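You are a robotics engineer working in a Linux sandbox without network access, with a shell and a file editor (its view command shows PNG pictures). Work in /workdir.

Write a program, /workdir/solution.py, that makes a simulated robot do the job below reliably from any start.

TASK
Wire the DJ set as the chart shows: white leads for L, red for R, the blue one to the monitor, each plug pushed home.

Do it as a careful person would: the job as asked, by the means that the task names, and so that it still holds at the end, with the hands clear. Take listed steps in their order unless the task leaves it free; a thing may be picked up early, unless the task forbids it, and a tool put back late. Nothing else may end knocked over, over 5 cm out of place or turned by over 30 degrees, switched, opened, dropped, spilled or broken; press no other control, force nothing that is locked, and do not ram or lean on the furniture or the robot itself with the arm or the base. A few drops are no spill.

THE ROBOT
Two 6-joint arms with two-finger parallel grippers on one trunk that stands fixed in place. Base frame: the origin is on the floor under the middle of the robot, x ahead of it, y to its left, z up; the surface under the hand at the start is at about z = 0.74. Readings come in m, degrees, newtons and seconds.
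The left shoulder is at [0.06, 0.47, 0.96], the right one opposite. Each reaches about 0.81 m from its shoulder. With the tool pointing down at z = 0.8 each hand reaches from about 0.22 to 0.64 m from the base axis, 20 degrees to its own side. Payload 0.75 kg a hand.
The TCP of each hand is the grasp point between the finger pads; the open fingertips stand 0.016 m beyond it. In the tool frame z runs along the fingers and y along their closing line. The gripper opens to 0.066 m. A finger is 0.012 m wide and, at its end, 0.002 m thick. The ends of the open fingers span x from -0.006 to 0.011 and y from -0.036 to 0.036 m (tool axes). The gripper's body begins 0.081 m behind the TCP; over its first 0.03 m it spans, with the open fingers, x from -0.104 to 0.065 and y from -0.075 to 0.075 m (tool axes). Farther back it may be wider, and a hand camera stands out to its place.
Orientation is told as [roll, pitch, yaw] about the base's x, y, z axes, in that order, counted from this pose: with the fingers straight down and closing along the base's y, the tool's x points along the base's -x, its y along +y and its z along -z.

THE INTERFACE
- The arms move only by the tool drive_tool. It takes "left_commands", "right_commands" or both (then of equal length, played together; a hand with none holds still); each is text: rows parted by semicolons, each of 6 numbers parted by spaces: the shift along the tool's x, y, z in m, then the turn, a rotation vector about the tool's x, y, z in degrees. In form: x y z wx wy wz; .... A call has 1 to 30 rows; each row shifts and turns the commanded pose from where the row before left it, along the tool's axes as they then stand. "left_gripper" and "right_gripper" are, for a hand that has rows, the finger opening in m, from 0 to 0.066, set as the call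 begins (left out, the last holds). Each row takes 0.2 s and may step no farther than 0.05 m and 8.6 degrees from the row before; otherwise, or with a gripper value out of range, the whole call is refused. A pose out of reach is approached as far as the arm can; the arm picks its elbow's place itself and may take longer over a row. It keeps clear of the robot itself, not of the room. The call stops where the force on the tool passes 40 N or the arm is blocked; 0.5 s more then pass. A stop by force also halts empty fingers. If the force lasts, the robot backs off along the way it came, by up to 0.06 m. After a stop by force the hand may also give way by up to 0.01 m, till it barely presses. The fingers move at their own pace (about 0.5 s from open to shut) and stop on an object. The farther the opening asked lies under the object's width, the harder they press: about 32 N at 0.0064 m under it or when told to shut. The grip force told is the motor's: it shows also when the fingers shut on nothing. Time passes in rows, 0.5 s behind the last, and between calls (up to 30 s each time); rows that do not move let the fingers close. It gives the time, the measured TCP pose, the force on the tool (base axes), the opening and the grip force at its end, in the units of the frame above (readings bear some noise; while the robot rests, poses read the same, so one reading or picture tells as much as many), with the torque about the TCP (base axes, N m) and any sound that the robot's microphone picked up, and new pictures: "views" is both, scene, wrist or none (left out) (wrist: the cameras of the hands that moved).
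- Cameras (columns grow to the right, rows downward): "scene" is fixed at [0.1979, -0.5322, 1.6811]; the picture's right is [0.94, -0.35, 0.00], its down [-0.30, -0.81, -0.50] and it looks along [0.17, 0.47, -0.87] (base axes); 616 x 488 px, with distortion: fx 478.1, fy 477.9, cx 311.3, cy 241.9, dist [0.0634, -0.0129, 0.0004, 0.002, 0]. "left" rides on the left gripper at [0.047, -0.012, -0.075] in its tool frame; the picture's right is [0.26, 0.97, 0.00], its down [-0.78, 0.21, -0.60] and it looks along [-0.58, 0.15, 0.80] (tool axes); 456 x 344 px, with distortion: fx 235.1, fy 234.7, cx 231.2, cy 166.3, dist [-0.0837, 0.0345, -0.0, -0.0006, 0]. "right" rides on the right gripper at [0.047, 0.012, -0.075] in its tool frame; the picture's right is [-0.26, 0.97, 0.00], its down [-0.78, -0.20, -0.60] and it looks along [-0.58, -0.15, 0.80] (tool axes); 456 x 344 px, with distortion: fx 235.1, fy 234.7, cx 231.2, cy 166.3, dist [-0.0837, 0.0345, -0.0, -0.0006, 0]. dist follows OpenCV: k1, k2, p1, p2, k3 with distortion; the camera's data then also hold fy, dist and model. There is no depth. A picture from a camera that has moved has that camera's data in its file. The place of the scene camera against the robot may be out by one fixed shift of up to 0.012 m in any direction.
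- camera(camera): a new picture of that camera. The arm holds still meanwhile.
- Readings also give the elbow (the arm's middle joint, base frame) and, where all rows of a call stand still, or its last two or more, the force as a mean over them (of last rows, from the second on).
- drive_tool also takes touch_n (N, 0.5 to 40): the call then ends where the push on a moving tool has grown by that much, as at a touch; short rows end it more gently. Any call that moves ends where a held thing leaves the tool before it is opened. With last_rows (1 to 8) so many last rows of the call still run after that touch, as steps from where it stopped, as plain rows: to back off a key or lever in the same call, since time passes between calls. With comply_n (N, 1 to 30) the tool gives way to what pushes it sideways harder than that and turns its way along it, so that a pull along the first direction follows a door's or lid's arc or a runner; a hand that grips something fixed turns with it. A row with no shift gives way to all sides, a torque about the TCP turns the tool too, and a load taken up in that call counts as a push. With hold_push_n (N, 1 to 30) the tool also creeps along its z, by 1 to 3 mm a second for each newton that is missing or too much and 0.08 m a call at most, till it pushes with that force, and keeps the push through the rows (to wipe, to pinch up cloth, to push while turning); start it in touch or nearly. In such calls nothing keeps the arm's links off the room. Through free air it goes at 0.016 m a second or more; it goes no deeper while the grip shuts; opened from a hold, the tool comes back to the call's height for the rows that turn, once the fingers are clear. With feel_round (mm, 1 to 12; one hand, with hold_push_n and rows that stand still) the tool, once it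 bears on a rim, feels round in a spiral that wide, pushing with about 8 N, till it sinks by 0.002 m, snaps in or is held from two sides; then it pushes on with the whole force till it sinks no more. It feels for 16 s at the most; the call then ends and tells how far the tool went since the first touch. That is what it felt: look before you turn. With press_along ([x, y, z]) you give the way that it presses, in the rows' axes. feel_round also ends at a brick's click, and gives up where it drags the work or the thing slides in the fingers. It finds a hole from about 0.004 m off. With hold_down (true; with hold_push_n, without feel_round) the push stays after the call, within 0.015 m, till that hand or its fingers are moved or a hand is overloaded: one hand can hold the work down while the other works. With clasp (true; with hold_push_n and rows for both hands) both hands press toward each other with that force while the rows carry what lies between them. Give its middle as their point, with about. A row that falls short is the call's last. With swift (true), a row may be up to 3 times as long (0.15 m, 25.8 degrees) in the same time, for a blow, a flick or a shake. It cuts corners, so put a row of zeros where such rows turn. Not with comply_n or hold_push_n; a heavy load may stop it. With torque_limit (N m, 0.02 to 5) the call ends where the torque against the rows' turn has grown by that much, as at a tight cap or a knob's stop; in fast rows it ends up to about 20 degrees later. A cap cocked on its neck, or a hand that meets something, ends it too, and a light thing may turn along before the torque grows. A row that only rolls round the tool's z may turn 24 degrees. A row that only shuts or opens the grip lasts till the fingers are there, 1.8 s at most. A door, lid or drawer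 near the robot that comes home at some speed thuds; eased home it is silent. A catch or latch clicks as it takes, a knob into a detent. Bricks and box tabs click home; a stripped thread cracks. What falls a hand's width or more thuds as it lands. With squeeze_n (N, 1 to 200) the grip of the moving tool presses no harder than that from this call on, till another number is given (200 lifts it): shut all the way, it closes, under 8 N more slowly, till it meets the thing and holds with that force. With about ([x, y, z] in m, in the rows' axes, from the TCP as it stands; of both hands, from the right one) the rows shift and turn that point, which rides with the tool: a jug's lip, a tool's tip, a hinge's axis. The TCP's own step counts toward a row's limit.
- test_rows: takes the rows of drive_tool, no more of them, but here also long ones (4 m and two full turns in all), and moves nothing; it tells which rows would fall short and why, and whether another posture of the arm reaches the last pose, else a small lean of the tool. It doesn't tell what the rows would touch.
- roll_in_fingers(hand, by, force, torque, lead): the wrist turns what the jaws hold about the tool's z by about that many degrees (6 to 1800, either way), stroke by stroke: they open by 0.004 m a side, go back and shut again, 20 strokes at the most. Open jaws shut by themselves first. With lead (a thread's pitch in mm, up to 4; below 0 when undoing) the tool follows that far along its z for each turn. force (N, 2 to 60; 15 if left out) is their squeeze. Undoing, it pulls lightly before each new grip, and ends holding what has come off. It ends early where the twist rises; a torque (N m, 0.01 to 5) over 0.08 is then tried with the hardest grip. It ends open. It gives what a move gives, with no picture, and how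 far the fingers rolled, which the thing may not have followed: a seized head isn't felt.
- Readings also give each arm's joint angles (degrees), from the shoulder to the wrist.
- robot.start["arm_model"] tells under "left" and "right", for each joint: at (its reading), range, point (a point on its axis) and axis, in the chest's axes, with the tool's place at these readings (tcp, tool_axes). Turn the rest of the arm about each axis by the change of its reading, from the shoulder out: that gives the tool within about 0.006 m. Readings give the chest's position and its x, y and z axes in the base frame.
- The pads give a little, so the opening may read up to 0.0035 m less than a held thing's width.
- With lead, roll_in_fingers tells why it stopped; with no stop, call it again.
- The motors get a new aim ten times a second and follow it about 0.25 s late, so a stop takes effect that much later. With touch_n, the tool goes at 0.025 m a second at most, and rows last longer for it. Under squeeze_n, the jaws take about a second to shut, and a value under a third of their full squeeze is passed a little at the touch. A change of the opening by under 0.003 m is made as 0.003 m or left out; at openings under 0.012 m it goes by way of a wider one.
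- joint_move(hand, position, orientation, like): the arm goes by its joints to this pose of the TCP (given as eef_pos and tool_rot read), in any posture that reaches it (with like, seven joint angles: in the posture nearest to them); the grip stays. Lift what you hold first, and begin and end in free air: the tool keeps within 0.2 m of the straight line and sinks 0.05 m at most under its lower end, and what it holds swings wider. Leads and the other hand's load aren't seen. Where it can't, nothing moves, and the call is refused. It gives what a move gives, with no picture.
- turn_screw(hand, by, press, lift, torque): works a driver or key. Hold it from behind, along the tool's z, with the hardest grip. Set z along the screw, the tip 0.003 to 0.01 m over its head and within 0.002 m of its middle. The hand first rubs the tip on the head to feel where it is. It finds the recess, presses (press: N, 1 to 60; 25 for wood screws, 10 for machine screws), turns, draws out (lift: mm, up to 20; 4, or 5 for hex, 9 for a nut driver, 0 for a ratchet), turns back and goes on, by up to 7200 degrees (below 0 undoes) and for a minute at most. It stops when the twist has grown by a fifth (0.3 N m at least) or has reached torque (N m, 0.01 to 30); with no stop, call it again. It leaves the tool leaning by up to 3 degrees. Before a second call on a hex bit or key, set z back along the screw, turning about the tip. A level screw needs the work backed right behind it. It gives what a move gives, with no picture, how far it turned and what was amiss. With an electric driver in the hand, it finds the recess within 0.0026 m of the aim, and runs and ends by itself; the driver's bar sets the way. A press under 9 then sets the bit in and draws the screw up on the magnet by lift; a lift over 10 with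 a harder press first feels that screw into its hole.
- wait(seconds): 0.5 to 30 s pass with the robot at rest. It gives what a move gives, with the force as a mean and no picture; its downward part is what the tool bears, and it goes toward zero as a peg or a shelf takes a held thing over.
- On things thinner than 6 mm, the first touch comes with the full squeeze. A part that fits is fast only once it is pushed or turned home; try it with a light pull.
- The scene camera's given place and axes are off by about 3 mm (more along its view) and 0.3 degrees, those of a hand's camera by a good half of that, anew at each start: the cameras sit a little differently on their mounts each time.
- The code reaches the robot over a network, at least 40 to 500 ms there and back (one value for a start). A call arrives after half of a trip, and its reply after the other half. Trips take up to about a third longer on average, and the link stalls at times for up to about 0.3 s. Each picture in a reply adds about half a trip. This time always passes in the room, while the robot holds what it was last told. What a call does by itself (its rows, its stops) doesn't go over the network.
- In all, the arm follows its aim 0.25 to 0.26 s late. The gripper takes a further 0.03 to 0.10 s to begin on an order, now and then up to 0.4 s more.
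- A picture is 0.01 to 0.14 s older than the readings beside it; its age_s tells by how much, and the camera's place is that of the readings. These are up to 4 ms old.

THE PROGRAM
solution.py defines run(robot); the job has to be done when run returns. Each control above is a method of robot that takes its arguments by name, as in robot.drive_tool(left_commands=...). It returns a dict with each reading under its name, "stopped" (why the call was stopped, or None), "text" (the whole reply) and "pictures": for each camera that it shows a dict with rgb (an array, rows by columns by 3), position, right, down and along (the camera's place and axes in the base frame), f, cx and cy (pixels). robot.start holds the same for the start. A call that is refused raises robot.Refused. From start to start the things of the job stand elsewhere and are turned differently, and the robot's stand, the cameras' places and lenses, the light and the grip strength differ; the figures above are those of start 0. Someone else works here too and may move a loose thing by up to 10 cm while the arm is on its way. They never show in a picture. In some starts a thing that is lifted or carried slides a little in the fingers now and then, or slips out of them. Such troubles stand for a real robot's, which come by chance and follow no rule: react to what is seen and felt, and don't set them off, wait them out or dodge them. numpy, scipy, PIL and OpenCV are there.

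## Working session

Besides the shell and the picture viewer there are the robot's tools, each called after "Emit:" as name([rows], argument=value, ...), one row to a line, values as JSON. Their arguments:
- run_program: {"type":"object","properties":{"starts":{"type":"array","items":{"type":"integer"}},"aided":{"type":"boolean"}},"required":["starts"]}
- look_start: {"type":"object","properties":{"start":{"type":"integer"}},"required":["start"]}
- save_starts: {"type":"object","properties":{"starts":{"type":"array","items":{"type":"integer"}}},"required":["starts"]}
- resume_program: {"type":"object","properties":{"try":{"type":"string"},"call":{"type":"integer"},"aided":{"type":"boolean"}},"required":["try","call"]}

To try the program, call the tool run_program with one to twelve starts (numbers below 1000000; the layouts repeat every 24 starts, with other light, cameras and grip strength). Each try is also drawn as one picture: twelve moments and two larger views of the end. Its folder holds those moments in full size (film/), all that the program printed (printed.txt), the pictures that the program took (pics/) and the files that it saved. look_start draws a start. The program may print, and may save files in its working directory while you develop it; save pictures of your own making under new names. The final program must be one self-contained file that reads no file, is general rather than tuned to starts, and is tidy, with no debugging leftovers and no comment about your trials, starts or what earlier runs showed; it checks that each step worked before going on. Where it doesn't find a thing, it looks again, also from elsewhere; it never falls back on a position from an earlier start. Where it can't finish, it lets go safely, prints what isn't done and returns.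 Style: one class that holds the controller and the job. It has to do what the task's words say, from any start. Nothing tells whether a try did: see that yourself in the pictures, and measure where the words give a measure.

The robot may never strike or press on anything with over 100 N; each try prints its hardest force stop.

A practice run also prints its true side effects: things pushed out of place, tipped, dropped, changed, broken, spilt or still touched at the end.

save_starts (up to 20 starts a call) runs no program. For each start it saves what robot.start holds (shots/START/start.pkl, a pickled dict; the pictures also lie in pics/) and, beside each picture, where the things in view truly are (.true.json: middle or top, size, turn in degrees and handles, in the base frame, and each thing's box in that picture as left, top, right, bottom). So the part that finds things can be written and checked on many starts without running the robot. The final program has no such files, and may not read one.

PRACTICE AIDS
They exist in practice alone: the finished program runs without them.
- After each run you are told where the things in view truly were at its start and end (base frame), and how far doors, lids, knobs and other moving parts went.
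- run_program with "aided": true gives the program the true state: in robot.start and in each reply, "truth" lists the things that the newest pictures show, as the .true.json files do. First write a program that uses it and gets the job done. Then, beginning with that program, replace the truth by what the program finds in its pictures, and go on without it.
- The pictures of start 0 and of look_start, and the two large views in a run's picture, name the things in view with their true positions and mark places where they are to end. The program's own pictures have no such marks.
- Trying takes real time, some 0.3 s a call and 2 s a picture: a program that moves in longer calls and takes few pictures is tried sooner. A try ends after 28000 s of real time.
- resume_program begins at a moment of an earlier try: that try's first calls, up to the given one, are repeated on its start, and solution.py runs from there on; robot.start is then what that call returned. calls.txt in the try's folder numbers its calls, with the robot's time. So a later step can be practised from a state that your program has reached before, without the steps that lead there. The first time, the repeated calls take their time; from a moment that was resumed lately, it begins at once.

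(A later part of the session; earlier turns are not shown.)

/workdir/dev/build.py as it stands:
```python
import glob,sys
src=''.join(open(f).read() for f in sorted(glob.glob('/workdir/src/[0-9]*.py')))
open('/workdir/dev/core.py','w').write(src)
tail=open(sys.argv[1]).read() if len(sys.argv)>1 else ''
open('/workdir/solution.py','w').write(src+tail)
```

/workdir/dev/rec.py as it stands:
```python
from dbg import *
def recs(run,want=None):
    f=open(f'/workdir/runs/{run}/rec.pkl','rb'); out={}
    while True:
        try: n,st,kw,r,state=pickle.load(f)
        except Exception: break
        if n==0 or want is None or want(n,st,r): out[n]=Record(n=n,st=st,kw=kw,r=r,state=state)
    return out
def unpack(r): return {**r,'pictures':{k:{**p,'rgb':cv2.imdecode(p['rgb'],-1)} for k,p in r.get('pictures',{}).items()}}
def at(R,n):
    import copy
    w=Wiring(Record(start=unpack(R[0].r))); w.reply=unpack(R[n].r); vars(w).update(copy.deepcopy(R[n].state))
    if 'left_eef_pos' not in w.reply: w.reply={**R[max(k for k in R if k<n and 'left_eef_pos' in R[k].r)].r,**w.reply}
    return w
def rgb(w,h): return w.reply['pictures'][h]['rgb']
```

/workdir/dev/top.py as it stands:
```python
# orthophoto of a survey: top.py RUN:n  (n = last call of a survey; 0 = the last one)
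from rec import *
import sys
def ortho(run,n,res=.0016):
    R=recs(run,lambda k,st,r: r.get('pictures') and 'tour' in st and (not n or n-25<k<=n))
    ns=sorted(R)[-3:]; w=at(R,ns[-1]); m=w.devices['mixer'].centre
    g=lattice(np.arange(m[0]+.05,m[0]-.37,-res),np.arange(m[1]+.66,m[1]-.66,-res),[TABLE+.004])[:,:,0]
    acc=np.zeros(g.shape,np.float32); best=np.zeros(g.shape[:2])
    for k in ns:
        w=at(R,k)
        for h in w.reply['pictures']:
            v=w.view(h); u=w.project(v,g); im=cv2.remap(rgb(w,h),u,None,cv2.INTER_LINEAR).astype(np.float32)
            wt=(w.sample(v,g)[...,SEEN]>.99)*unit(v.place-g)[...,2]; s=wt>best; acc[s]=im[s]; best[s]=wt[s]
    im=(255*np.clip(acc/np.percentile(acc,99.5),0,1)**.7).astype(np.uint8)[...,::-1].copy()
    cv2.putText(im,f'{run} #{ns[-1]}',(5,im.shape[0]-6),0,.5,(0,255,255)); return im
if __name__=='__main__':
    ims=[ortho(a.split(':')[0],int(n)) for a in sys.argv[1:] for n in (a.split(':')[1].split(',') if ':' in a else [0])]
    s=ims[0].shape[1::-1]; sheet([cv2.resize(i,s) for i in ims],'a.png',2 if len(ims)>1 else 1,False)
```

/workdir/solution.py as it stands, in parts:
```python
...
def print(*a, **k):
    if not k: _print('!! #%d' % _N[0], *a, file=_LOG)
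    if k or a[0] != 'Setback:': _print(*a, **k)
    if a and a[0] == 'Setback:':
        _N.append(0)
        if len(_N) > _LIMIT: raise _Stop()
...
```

```bash
cd /workdir/dev; for s in 24 25 26 27 31 32 37 40 43 44 45 47; do python3 ov.py 039_start$s | cut -c1-200 | grep -v "All plugs"; done; grep -h "STOP" ../runs/039_*/log.txt | cut -c1-170; python3 top.py $(for s in 24 25 26 27 31 32 37 40 43 44 45 47; do echo 039_start$s; done)
```

```text
-- 039_start24 aR^ aR^ aR^ pL^ pL^ MON^ MON^ pR^ pR^ aL^ bR^ bR^ aL^ bL^ bL^ 1L 2R 2L mR 1R BOO mL aR aL MON bL bR pL pR
-- 039_start25 pL^ pL^ pR^ aR^ aR^ pL^ pL^ pR^ MON^ MON^ pR^ aL^ aL^ bR^ bR^ bL^ bL^ 2R~ 2R 2L~ 2L mR 1L BOO 1R mL bL bR pL pR MON~aR MON aL~ aL~ aL aR
    #79 pL:295,-328,-94 draw | STOP #83 draw_out>take>pick>grip 51 N | #86 misgrip red
    #464 BOO:391,372,-80 e0.97 miss[MON] | STOP #504 push_home>push 40 N
-- 039_start26 aR^ aR^ pL^ pL^ pR^ pR^ aL^ aL^ pR^ MON^ MON^ bL^ bR^ bR^ 2R 1L 2L mR BOO 1R mL aR aL MON bL bR pL pR
    #415 aR:240,486,97 e0.75 | IN
    DECK A OUT R in gap -27.5
-- 039_start27 aR^ aR^ aR^ aR^ MON^ pR^ pL^ pL^ pR^ aL^ aL^ bL^ bR^ bR^ 2R 1L 2L mL mR BOO 1R aR aL MON bL bR pL pR
    #297 mR:348,26,85 e0.61 | STOP #320 push_home>push 40 N | IN
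    MAIN R in gap -21.2
    MAIN R in gap -27.8
    #591 pR:306,-361,-74 e0.93 | IN
    AMP IN R in gap -24.4
-- 039_start31 aR^ aR^ aR^ aR^ pL^ pL^ MON^ pR^ MON^ pR^ aL^ aL^ bR^ bR^ aL^ bL^ bL^ 2R 1L 2L BOO pL^ mR 1R mL aR aL MON bL bR~ bR pL pR
-- 039_start32 aR^ aR^ aR^ aR^ pL^ MON^ pL^ MON^ pR^ pR^ aL^ aL^ aL^ bL^ bR^ bR* bR^ bR^ 2R 2R bL^ 1L 2L mR BOO 1R mL aR aL MON bL bR pL pR
    #128 pR:353,-449,-92 draw | STOP #140 draw_out>lay_down>travel>move blk | #140 stopped in row 9 (left hand): the held thing left the tool; the commanded pose is 
    #237 bR:524,-253,-87 draw | #237 a red plug is out of reach
    #240 bR:524,-253,-88 tug
    #276 2R:388,-72,95 e0.97 | STOP #285 line_up>travel>move blk | #285 a slipped right hand
    #683 pR:333,-479,-75 e0.91 | IN
-- 039_start37 pR^ pL^ pL^ MON^ MON^ aR^ aR^ aL^ aL^ bR^ bR^ aL^ bL^ bL* bR^ bL^ 1L 2R 2L 1R BOO mR mL aR aL MON bL bR pL pR
    #203 bL:514,-488,-91 draw | #203 a white plug is out of reach
    #206 bL:514,-488,-91 tug
    #505 MON:291,373,73 e0.84 | IN
    MONITOR IN in gap -27.1
-- 039_start40 pR^ aR^ aR^ aR^ pR^ pL^ pL^ pL^ MON^ MON^ aL^ aL^ bR^ bR^ bL^ bL^ 2R 2L 1L mR 1R BOO mL aR aL MON bL bR pL pR
    #89 pL:287,-424,-91 draw | #97 misgrip white
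-- 039_start43 aR^ aR^ MON^ MON^ aL^ aL^ pR^ pR^ pL^ pL^ MON^ bL^ bL^ bR^ bR^ 2R 1L 2L mR BOO 1R mL aR aL MON~ MON bL bR pL pR
    #418 aR:258,587,95 e0.81 | IN
    DECK A OUT R in gap -25.8
-- 039_start44 aR^ aR^ pL^ pL^ pR^ MON^ pR^ MON^ aL^ aL^ bR^ bR^ bL^ 2R 1L 2L mR BOO 1R mL aR aL MON bL bR pL pR
-- 039_start45 aR^ aR^ aR^ pL^ pL^ MON^ MON^ pL^ pR^ pR^ aL^ aL^ aL^ pR^ bR^ bR^ bL^ bL^ 2R 1L 1L 2L BOO mR 1R mL aR aL MON bL bR pL pR
    #151 pR:363,-427,-91 draw | STOP #162 draw_out>lay_down>travel>move blk | #162 stopped in row 9 (left hand): the held thing left the tool; the commanded pose is 
    #338 1L:350,-1,-92 e0.97 | #345 misgrip white
    #691 pR:354,-482,-61 e0.86 | IN
-- 039_start47 aR^ aR^ pL^ pL^ MON^ MON^ pR^ pR^ pR^ bR^ bR^ bL^ bL^ aL^ aL^ bR^ bL^ 1L 2R 2L mR BOO 1R mL aR aL MON bL bR pL pR
    #104 pR:403,-279,-91 draw | #112 misgrip red
    #612 pR:385,-297,-80 e0.97 | IN
#83 t310.8 draw_out>take>pick>grip l[313.4 690.1 761.4] F[0 0 1] o20.9   STOP stopped in row 1 (left hand): the force on the tool passed its limit at 51 N (the readings a
#504 t1631.8 push_home>push l[557.5 162.3 791.5] F[-9  6  2] o12.7  HEARD snap STOP stopped in row 10 (left hand): the force on the tool passed its limit at 40 N (the rea
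#320 t906.0 push_home>push r[502.6  19.8 794.2] F[-1 -3  3] o12.5   STOP stopped in row 18 (right hand): the force on the tool passed its limit at 40 N (the readings are 
#140 t465.0 draw_out>lay_down>travel>move r[ 344.6 -609.4  817.7] F[ 2 -1  0] o12.9   STOP stopped in row 9 (left hand): the held thing left the tool; the commanded pose 
#285 t957.8 line_up>travel>move r[ 417.1 -168.3  804.2] F[1 2 2] o0.0 PIC  STOP stopped in row 25 (right hand): the held thing left the tool; the commanded pose is now th
#162 t523.9 draw_out>lay_down>travel>move r[ 367.3 -580.9  813.1] F[2 0 1] o12.6   STOP stopped in row 9 (left hand): the held thing left the tool; the commanded pose is 
```

View /workdir/v/a.png

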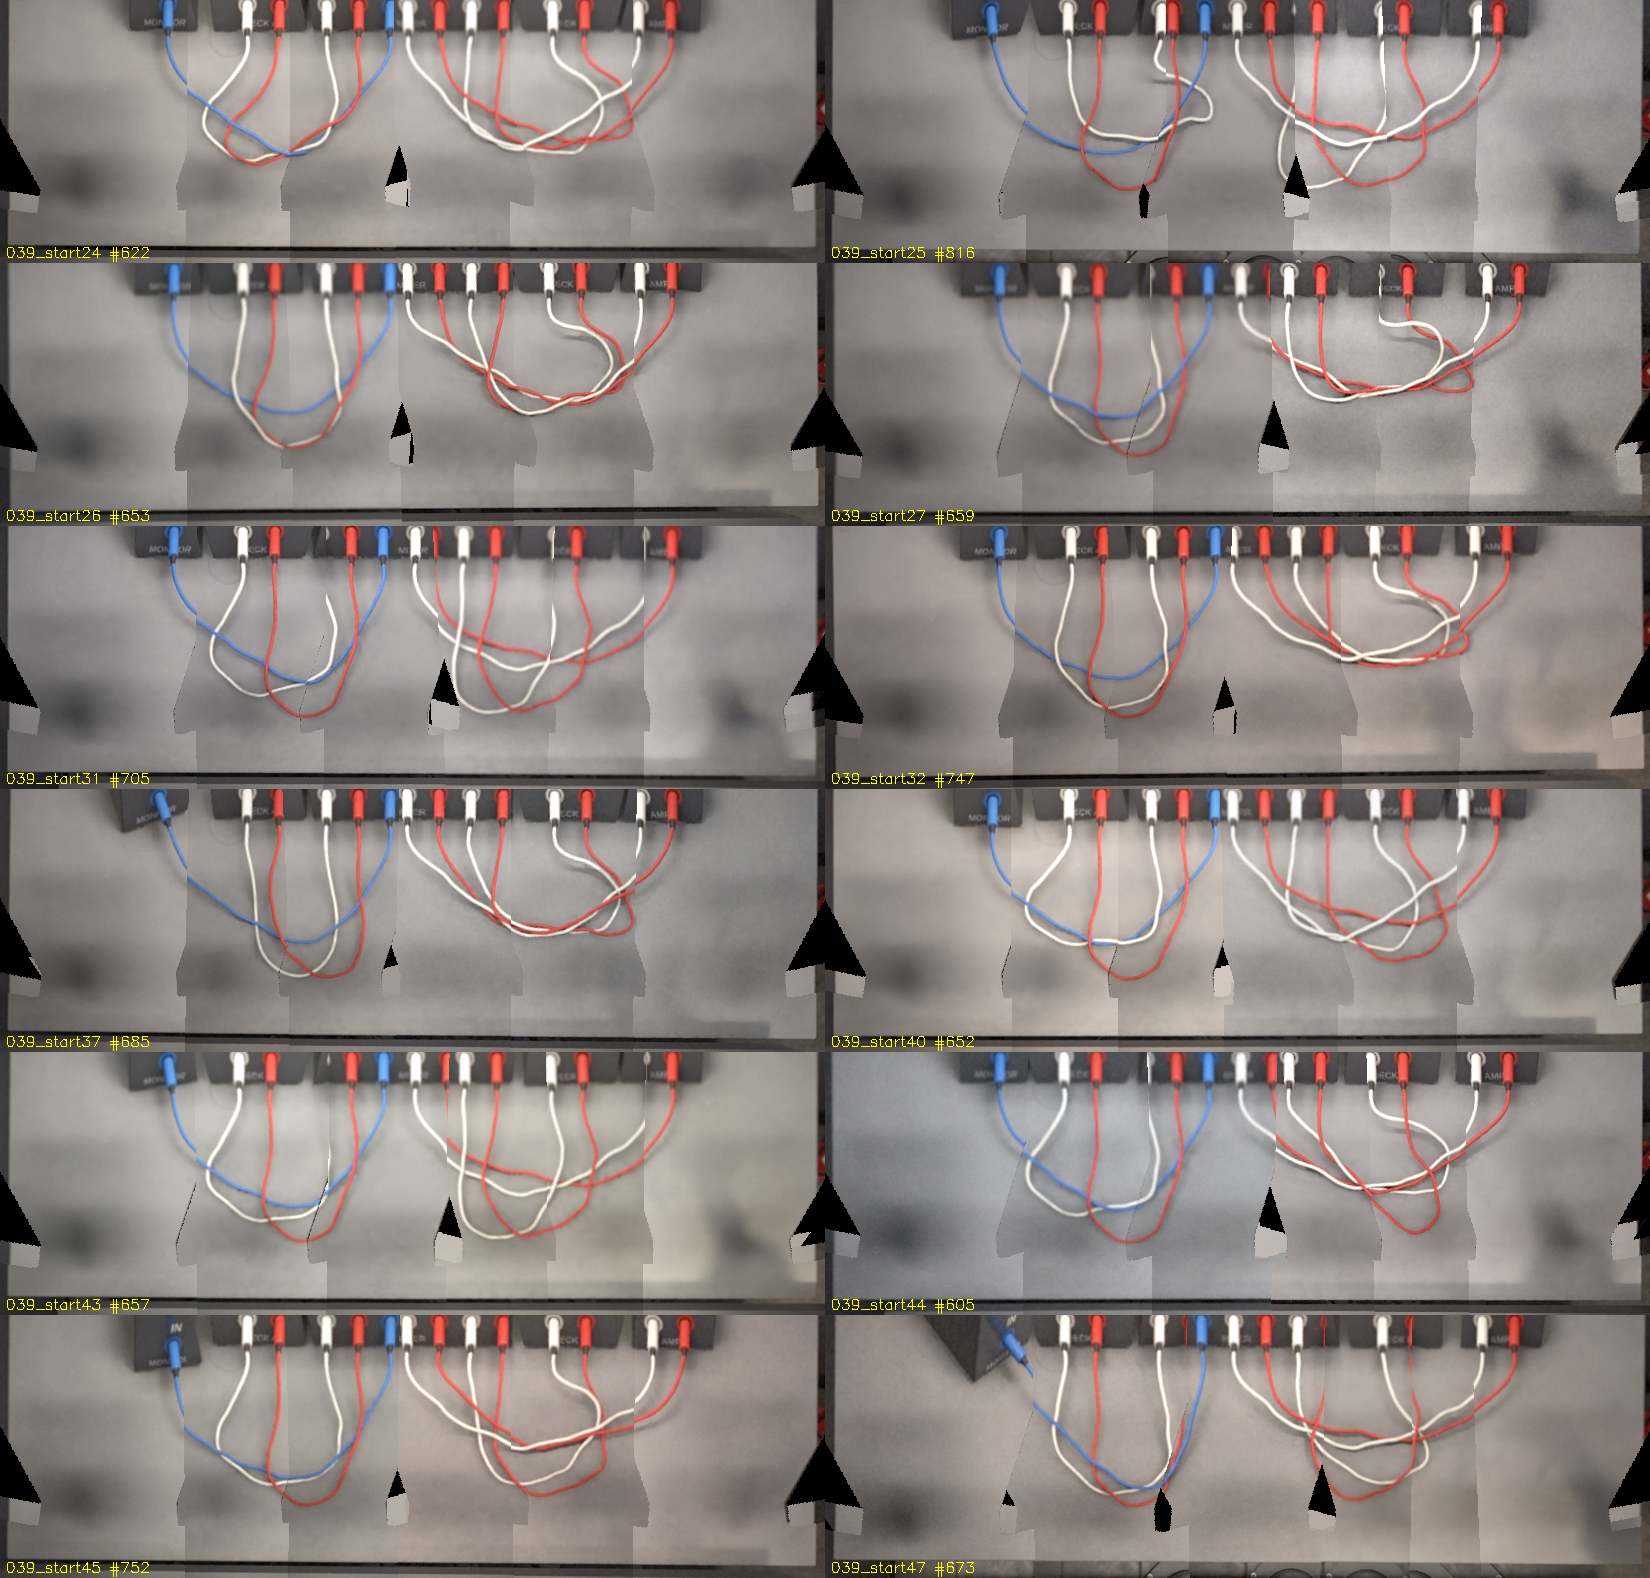

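```bash
cd /workdir/runs; for d in 039_*; do stat -c '%y %n' $d/log.txt $d/film.png | cut -c12-19,36- | tr '\n' ' '; echo; done; for d in 039_start24 039_start47; do ls -l --time-style=full-iso $d/pics | awk 'NR==2||NR%400==0{print $7,$9}'; done; cd ../dev; python3 build.py; python3 lint.py; cd ..; grep -n -E "print\(|open\(|import |truth|#.*(start|trial|run )" solution.py; wc solution.py; tail -5 solution.py; python3 -c "import ast;t=ast.parse(open('solution.py').read());print([n.name for n in t.body if isinstance(n,(ast.ClassDef,ast.FunctionDef))])"
```

```text
07:46:15 039_start24/log.txt 00:00:00 039_start24/film.png 
08:03:38 039_start25/log.txt 00:00:00 039_start25/film.png 
07:48:48 039_start26/log.txt 00:00:00 039_start26/film.png 
07:51:20 039_start27/log.txt 00:00:00 039_start27/film.png 
07:51:07 039_start31/log.txt 00:00:00 039_start31/film.png 
07:57:10 039_start32/log.txt 00:00:00 039_start32/film.png 
07:56:11 039_start37/log.txt 00:00:00 039_start37/film.png 
07:50:10 039_start40/log.txt 00:00:00 039_start40/film.png 
07:52:08 039_start43/log.txt 00:00:00 039_start43/film.png 
07:45:31 039_start44/log.txt 00:00:00 039_start44/film.png 
07:55:52 039_start45/log.txt 00:00:00 039_start45/film.png 
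07:50:54 039_start47/log.txt 00:00:00 039_start47/film.png 
00:00:00.000000000 000_left.json
00:00:00.000000000 339_right.json
00:00:00.000000000 000_left.json
00:00:00.000000000 298_left.json
00:00:00.000000000 732_left.json
undefined self.* set() unused methods set()
unused globals set()
long [] 1786
9:import itertools
10:from types import SimpleNamespace as Record
12:import cv2
13:import numpy as np
14:from scipy.linalg import block_diag
15:from scipy.optimize import linear_sum_assignment
16:from scipy.spatial import ConvexHull
17:from scipy.spatial.transform import Rotation
1768:            print("Setback:", setback)
1781:        print("Not done: " + ", ".join(undone) if undone else "All plugs are home.")
  1785  12364 102544 solution.py
        print("Not done: " + ", ".join(undone) if undone else "All plugs are home.")


def run(robot):
    Wiring(robot).wire()
['unit', 'norm', 'turn', 'turn_of', 'level', 'heading_of', 'attitude', 'lattice', 'wireframe', 'Wiring', 'run']
```

```bash
cd /workdir; grep -n "#" solution.py | grep -v "# ----" | cut -c1-170
```

```text
23:BRIGHT, SEEN = 3, 4  # Picture layers after those of the three colours.
29:PLATFORM_EDGE, PLATFORM_TOP = 0.185, 0.837  # The plate that carries the arms.
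32:BLUR = 0.006  # The least angle that half the width of a line seems to take up.
33:# Places along the row count from the mixer's middle to the left; loose devices may stand askew.
55:# The chart: each lead's outer socket and its socket on the mixer.
61:# Which of the leads of its colour a socket gets, counted from the robot, so that few cords cross.
64:DRAWN = {"left": 0.575, "right": 0.595}  # How far from the mixer's middle an outer plug may lie.
66:# A plug along its axis, from the middle of its coloured body toward the tip.
69:HOME = BODY_HALF - PIN_TIP  # The gap between tip and face when the plug is home.
70:LEAD_LENGTH, LEAD_SPAN = 0.565, 0.547  # Between the bodies of a taut lead, and of one lying loose.
71:HANG = 13  # Centimetres of cord between a socket and the table.
72:HALO = {"white": 0.002, "red": 0.0007, "blue": 0.0004}  # How much nearer than it is a held plug looks.
73:WIGGLE = 8  # The side load that works a tight plug in.
74:GRIP_AT, SHOVE_AT = -0.005, -0.029  # Where the pads hold the body, and where they lie behind it.
76:# Corners of the finger at positive y, from its pad's plane, and the pad's middle, in tool axes.
81:# Corners at positive y of the hand's rail, bracket, camera and wrist, in mm.
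88:# Joints from the shoulder out: stiffness (N m / rad), play from friction, sag, limits.
92:MOST_LEAD = 0.08  # With its command farther ahead than this, an arm counts as blocked.
96:# Poses of the left hand for looking (x, y, z, heading and tilt in degrees); the right one mirrors them.
162:        self.state = dict.fromkeys(SOCKETS, "empty")  # Then "in", "home" and at last "checked".
428:            read = self.forward(side, self.solve(side, *option.poses[0]))  # The robot guards its platform by this.
1501:        shallow = (held.centre - PAD) @ np.cross(Y, held.axis) > 0.0035  # A wiggle would throw such a grip off.
```

```bash
cd /workdir; ls -la; wc -l solution.py; cd dev; python3 lint.py | tail -5; head -60 ../solution.py
```

```text
total 144
drwxr-xr-x  10 agent agent   4096 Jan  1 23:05 .
drwxr-xr-x  22 root  root    4096 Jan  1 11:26 ..
drwxr-xr-x  11 agent agent   4096 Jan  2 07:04 dev
drwxr-xr-x   2 agent agent   4096 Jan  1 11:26 pics
drwxr-xr-x 122 agent agent   4096 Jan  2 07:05 runs
drwxr-xr-x  26 agent agent   4096 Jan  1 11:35 shots
-rw-r--r--   1 agent agent 102544 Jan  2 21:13 solution.py
drwxr-xr-x   2 agent agent   4096 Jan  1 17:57 src
drwxr-xr-x   2 agent agent   4096 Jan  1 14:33 src_old
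drwxr-xr-x   3 agent agent   4096 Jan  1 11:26 start0
drwxr-xr-x   2 agent agent   4096 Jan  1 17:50 v
1785 solution.py
undefined self.* set() unused methods set()
unused globals set()
long [] 1786
"""Wire a DJ set: seven leads, fourteen plugs, two arms.

The hand cameras find the sockets and the plugs and calibrate the arms on them.  First each lead
is drawn out to the side of its outer device, which shows its other plug and leaves that before
the mixer.  Then the mixer's plugs go in, and last the outer ones, so that no loop falls on a loose
plug.  Each plug is measured in the fingers, lined up by sight and pushed until it snaps home.
Lengths are in m, forces in N, angles in radians unless a name says degrees.
"""
import itertools
from types import SimpleNamespace as Record

import cv2
import numpy as np
from scipy.linalg import block_diag
from scipy.optimize import linear_sum_assignment
from scipy.spatial import ConvexHull
from scipy.spatial.transform import Rotation

SIDES = ("left", "right")
OUTWARD = {"left": 1, "right": -1}
OTHER = {"left": "right", "right": "left"}
COLOURS = ("white", "red", "blue")
BRIGHT, SEEN = 3, 4  # Picture layers after those of the three colours.
X, Y, Z = np.eye(3)
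DEG = np.pi / 180
FINGERS_DOWN = np.diag([-1.0, 1.0, -1.0])

TABLE, TABLE_HALF = 0.74, 0.65
PLATFORM_EDGE, PLATFORM_TOP = 0.185, 0.837  # The plate that carries the arms.
SOCKET_HEIGHT = 0.785
RING_RADIUS, RING_HALF_WIDTH = 0.010525, 0.002025
BLUR = 0.006  # The least angle that half the width of a line seems to take up.
# Places along the row count from the mixer's middle to the left; loose devices may stand askew.
DEVICES = {name: Record(along=along, half=half, top=top, loose=loose) for name, along, half, top, loose in (
    ("monitor", 0.388, 0.055, 0.915, True),
    ("deck A", 0.245, 0.075, 0.826, False),
    ("mixer", 0.0, 0.16, 0.826, False),
    ("deck B", -0.245, 0.075, 0.826, False),
    ("amp", -0.3955, 0.065, 0.826, True))}
SOCKETS = {name: Record(colour=colour, device=device, along=along) for name, colour, device, along in (
    ("MONITOR IN", "blue", "monitor", 0.388),
    ("DECK A OUT L", "white", "deck A", 0.2675),
    ("DECK A OUT R", "red", "deck A", 0.2225),
    ("CH 1 L", "white", "mixer", 0.135),
    ("CH 1 R", "red", "mixer", 0.09),
    ("BOOTH", "blue", "mixer", 0.045),
    ("MAIN L", "white", "mixer", 0.0),
    ("MAIN R", "red", "mixer", -0.045),
    ("CH 2 L", "white", "mixer", -0.09),
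    ("CH 2 R", "red", "mixer", -0.135),
    ("DECK B OUT L", "white", "deck B", -0.2225),
    ("DECK B OUT R", "red", "deck B", -0.2675),
    ("AMP IN L", "white", "amp", -0.373),
    ("AMP IN R", "red", "amp", -0.418))}
# The chart: each lead's outer socket and its socket on the mixer.
CHART = (("DECK A OUT L", "CH 1 L"), ("DECK A OUT R", "CH 1 R"),
         ("DECK B OUT L", "CH 2 L"), ("DECK B OUT R", "CH 2 R"),
         ("AMP IN L", "MAIN L"), ("AMP IN R", "MAIN R"), ("MONITOR IN", "BOOTH"))
MATE = {**dict(CHART), **{inner: outer for outer, inner in CHART}}
GOES = {name: "left" if SOCKETS[outer].along > 0 else "right" for outer, inner in CHART for name in (outer, inner)}
```

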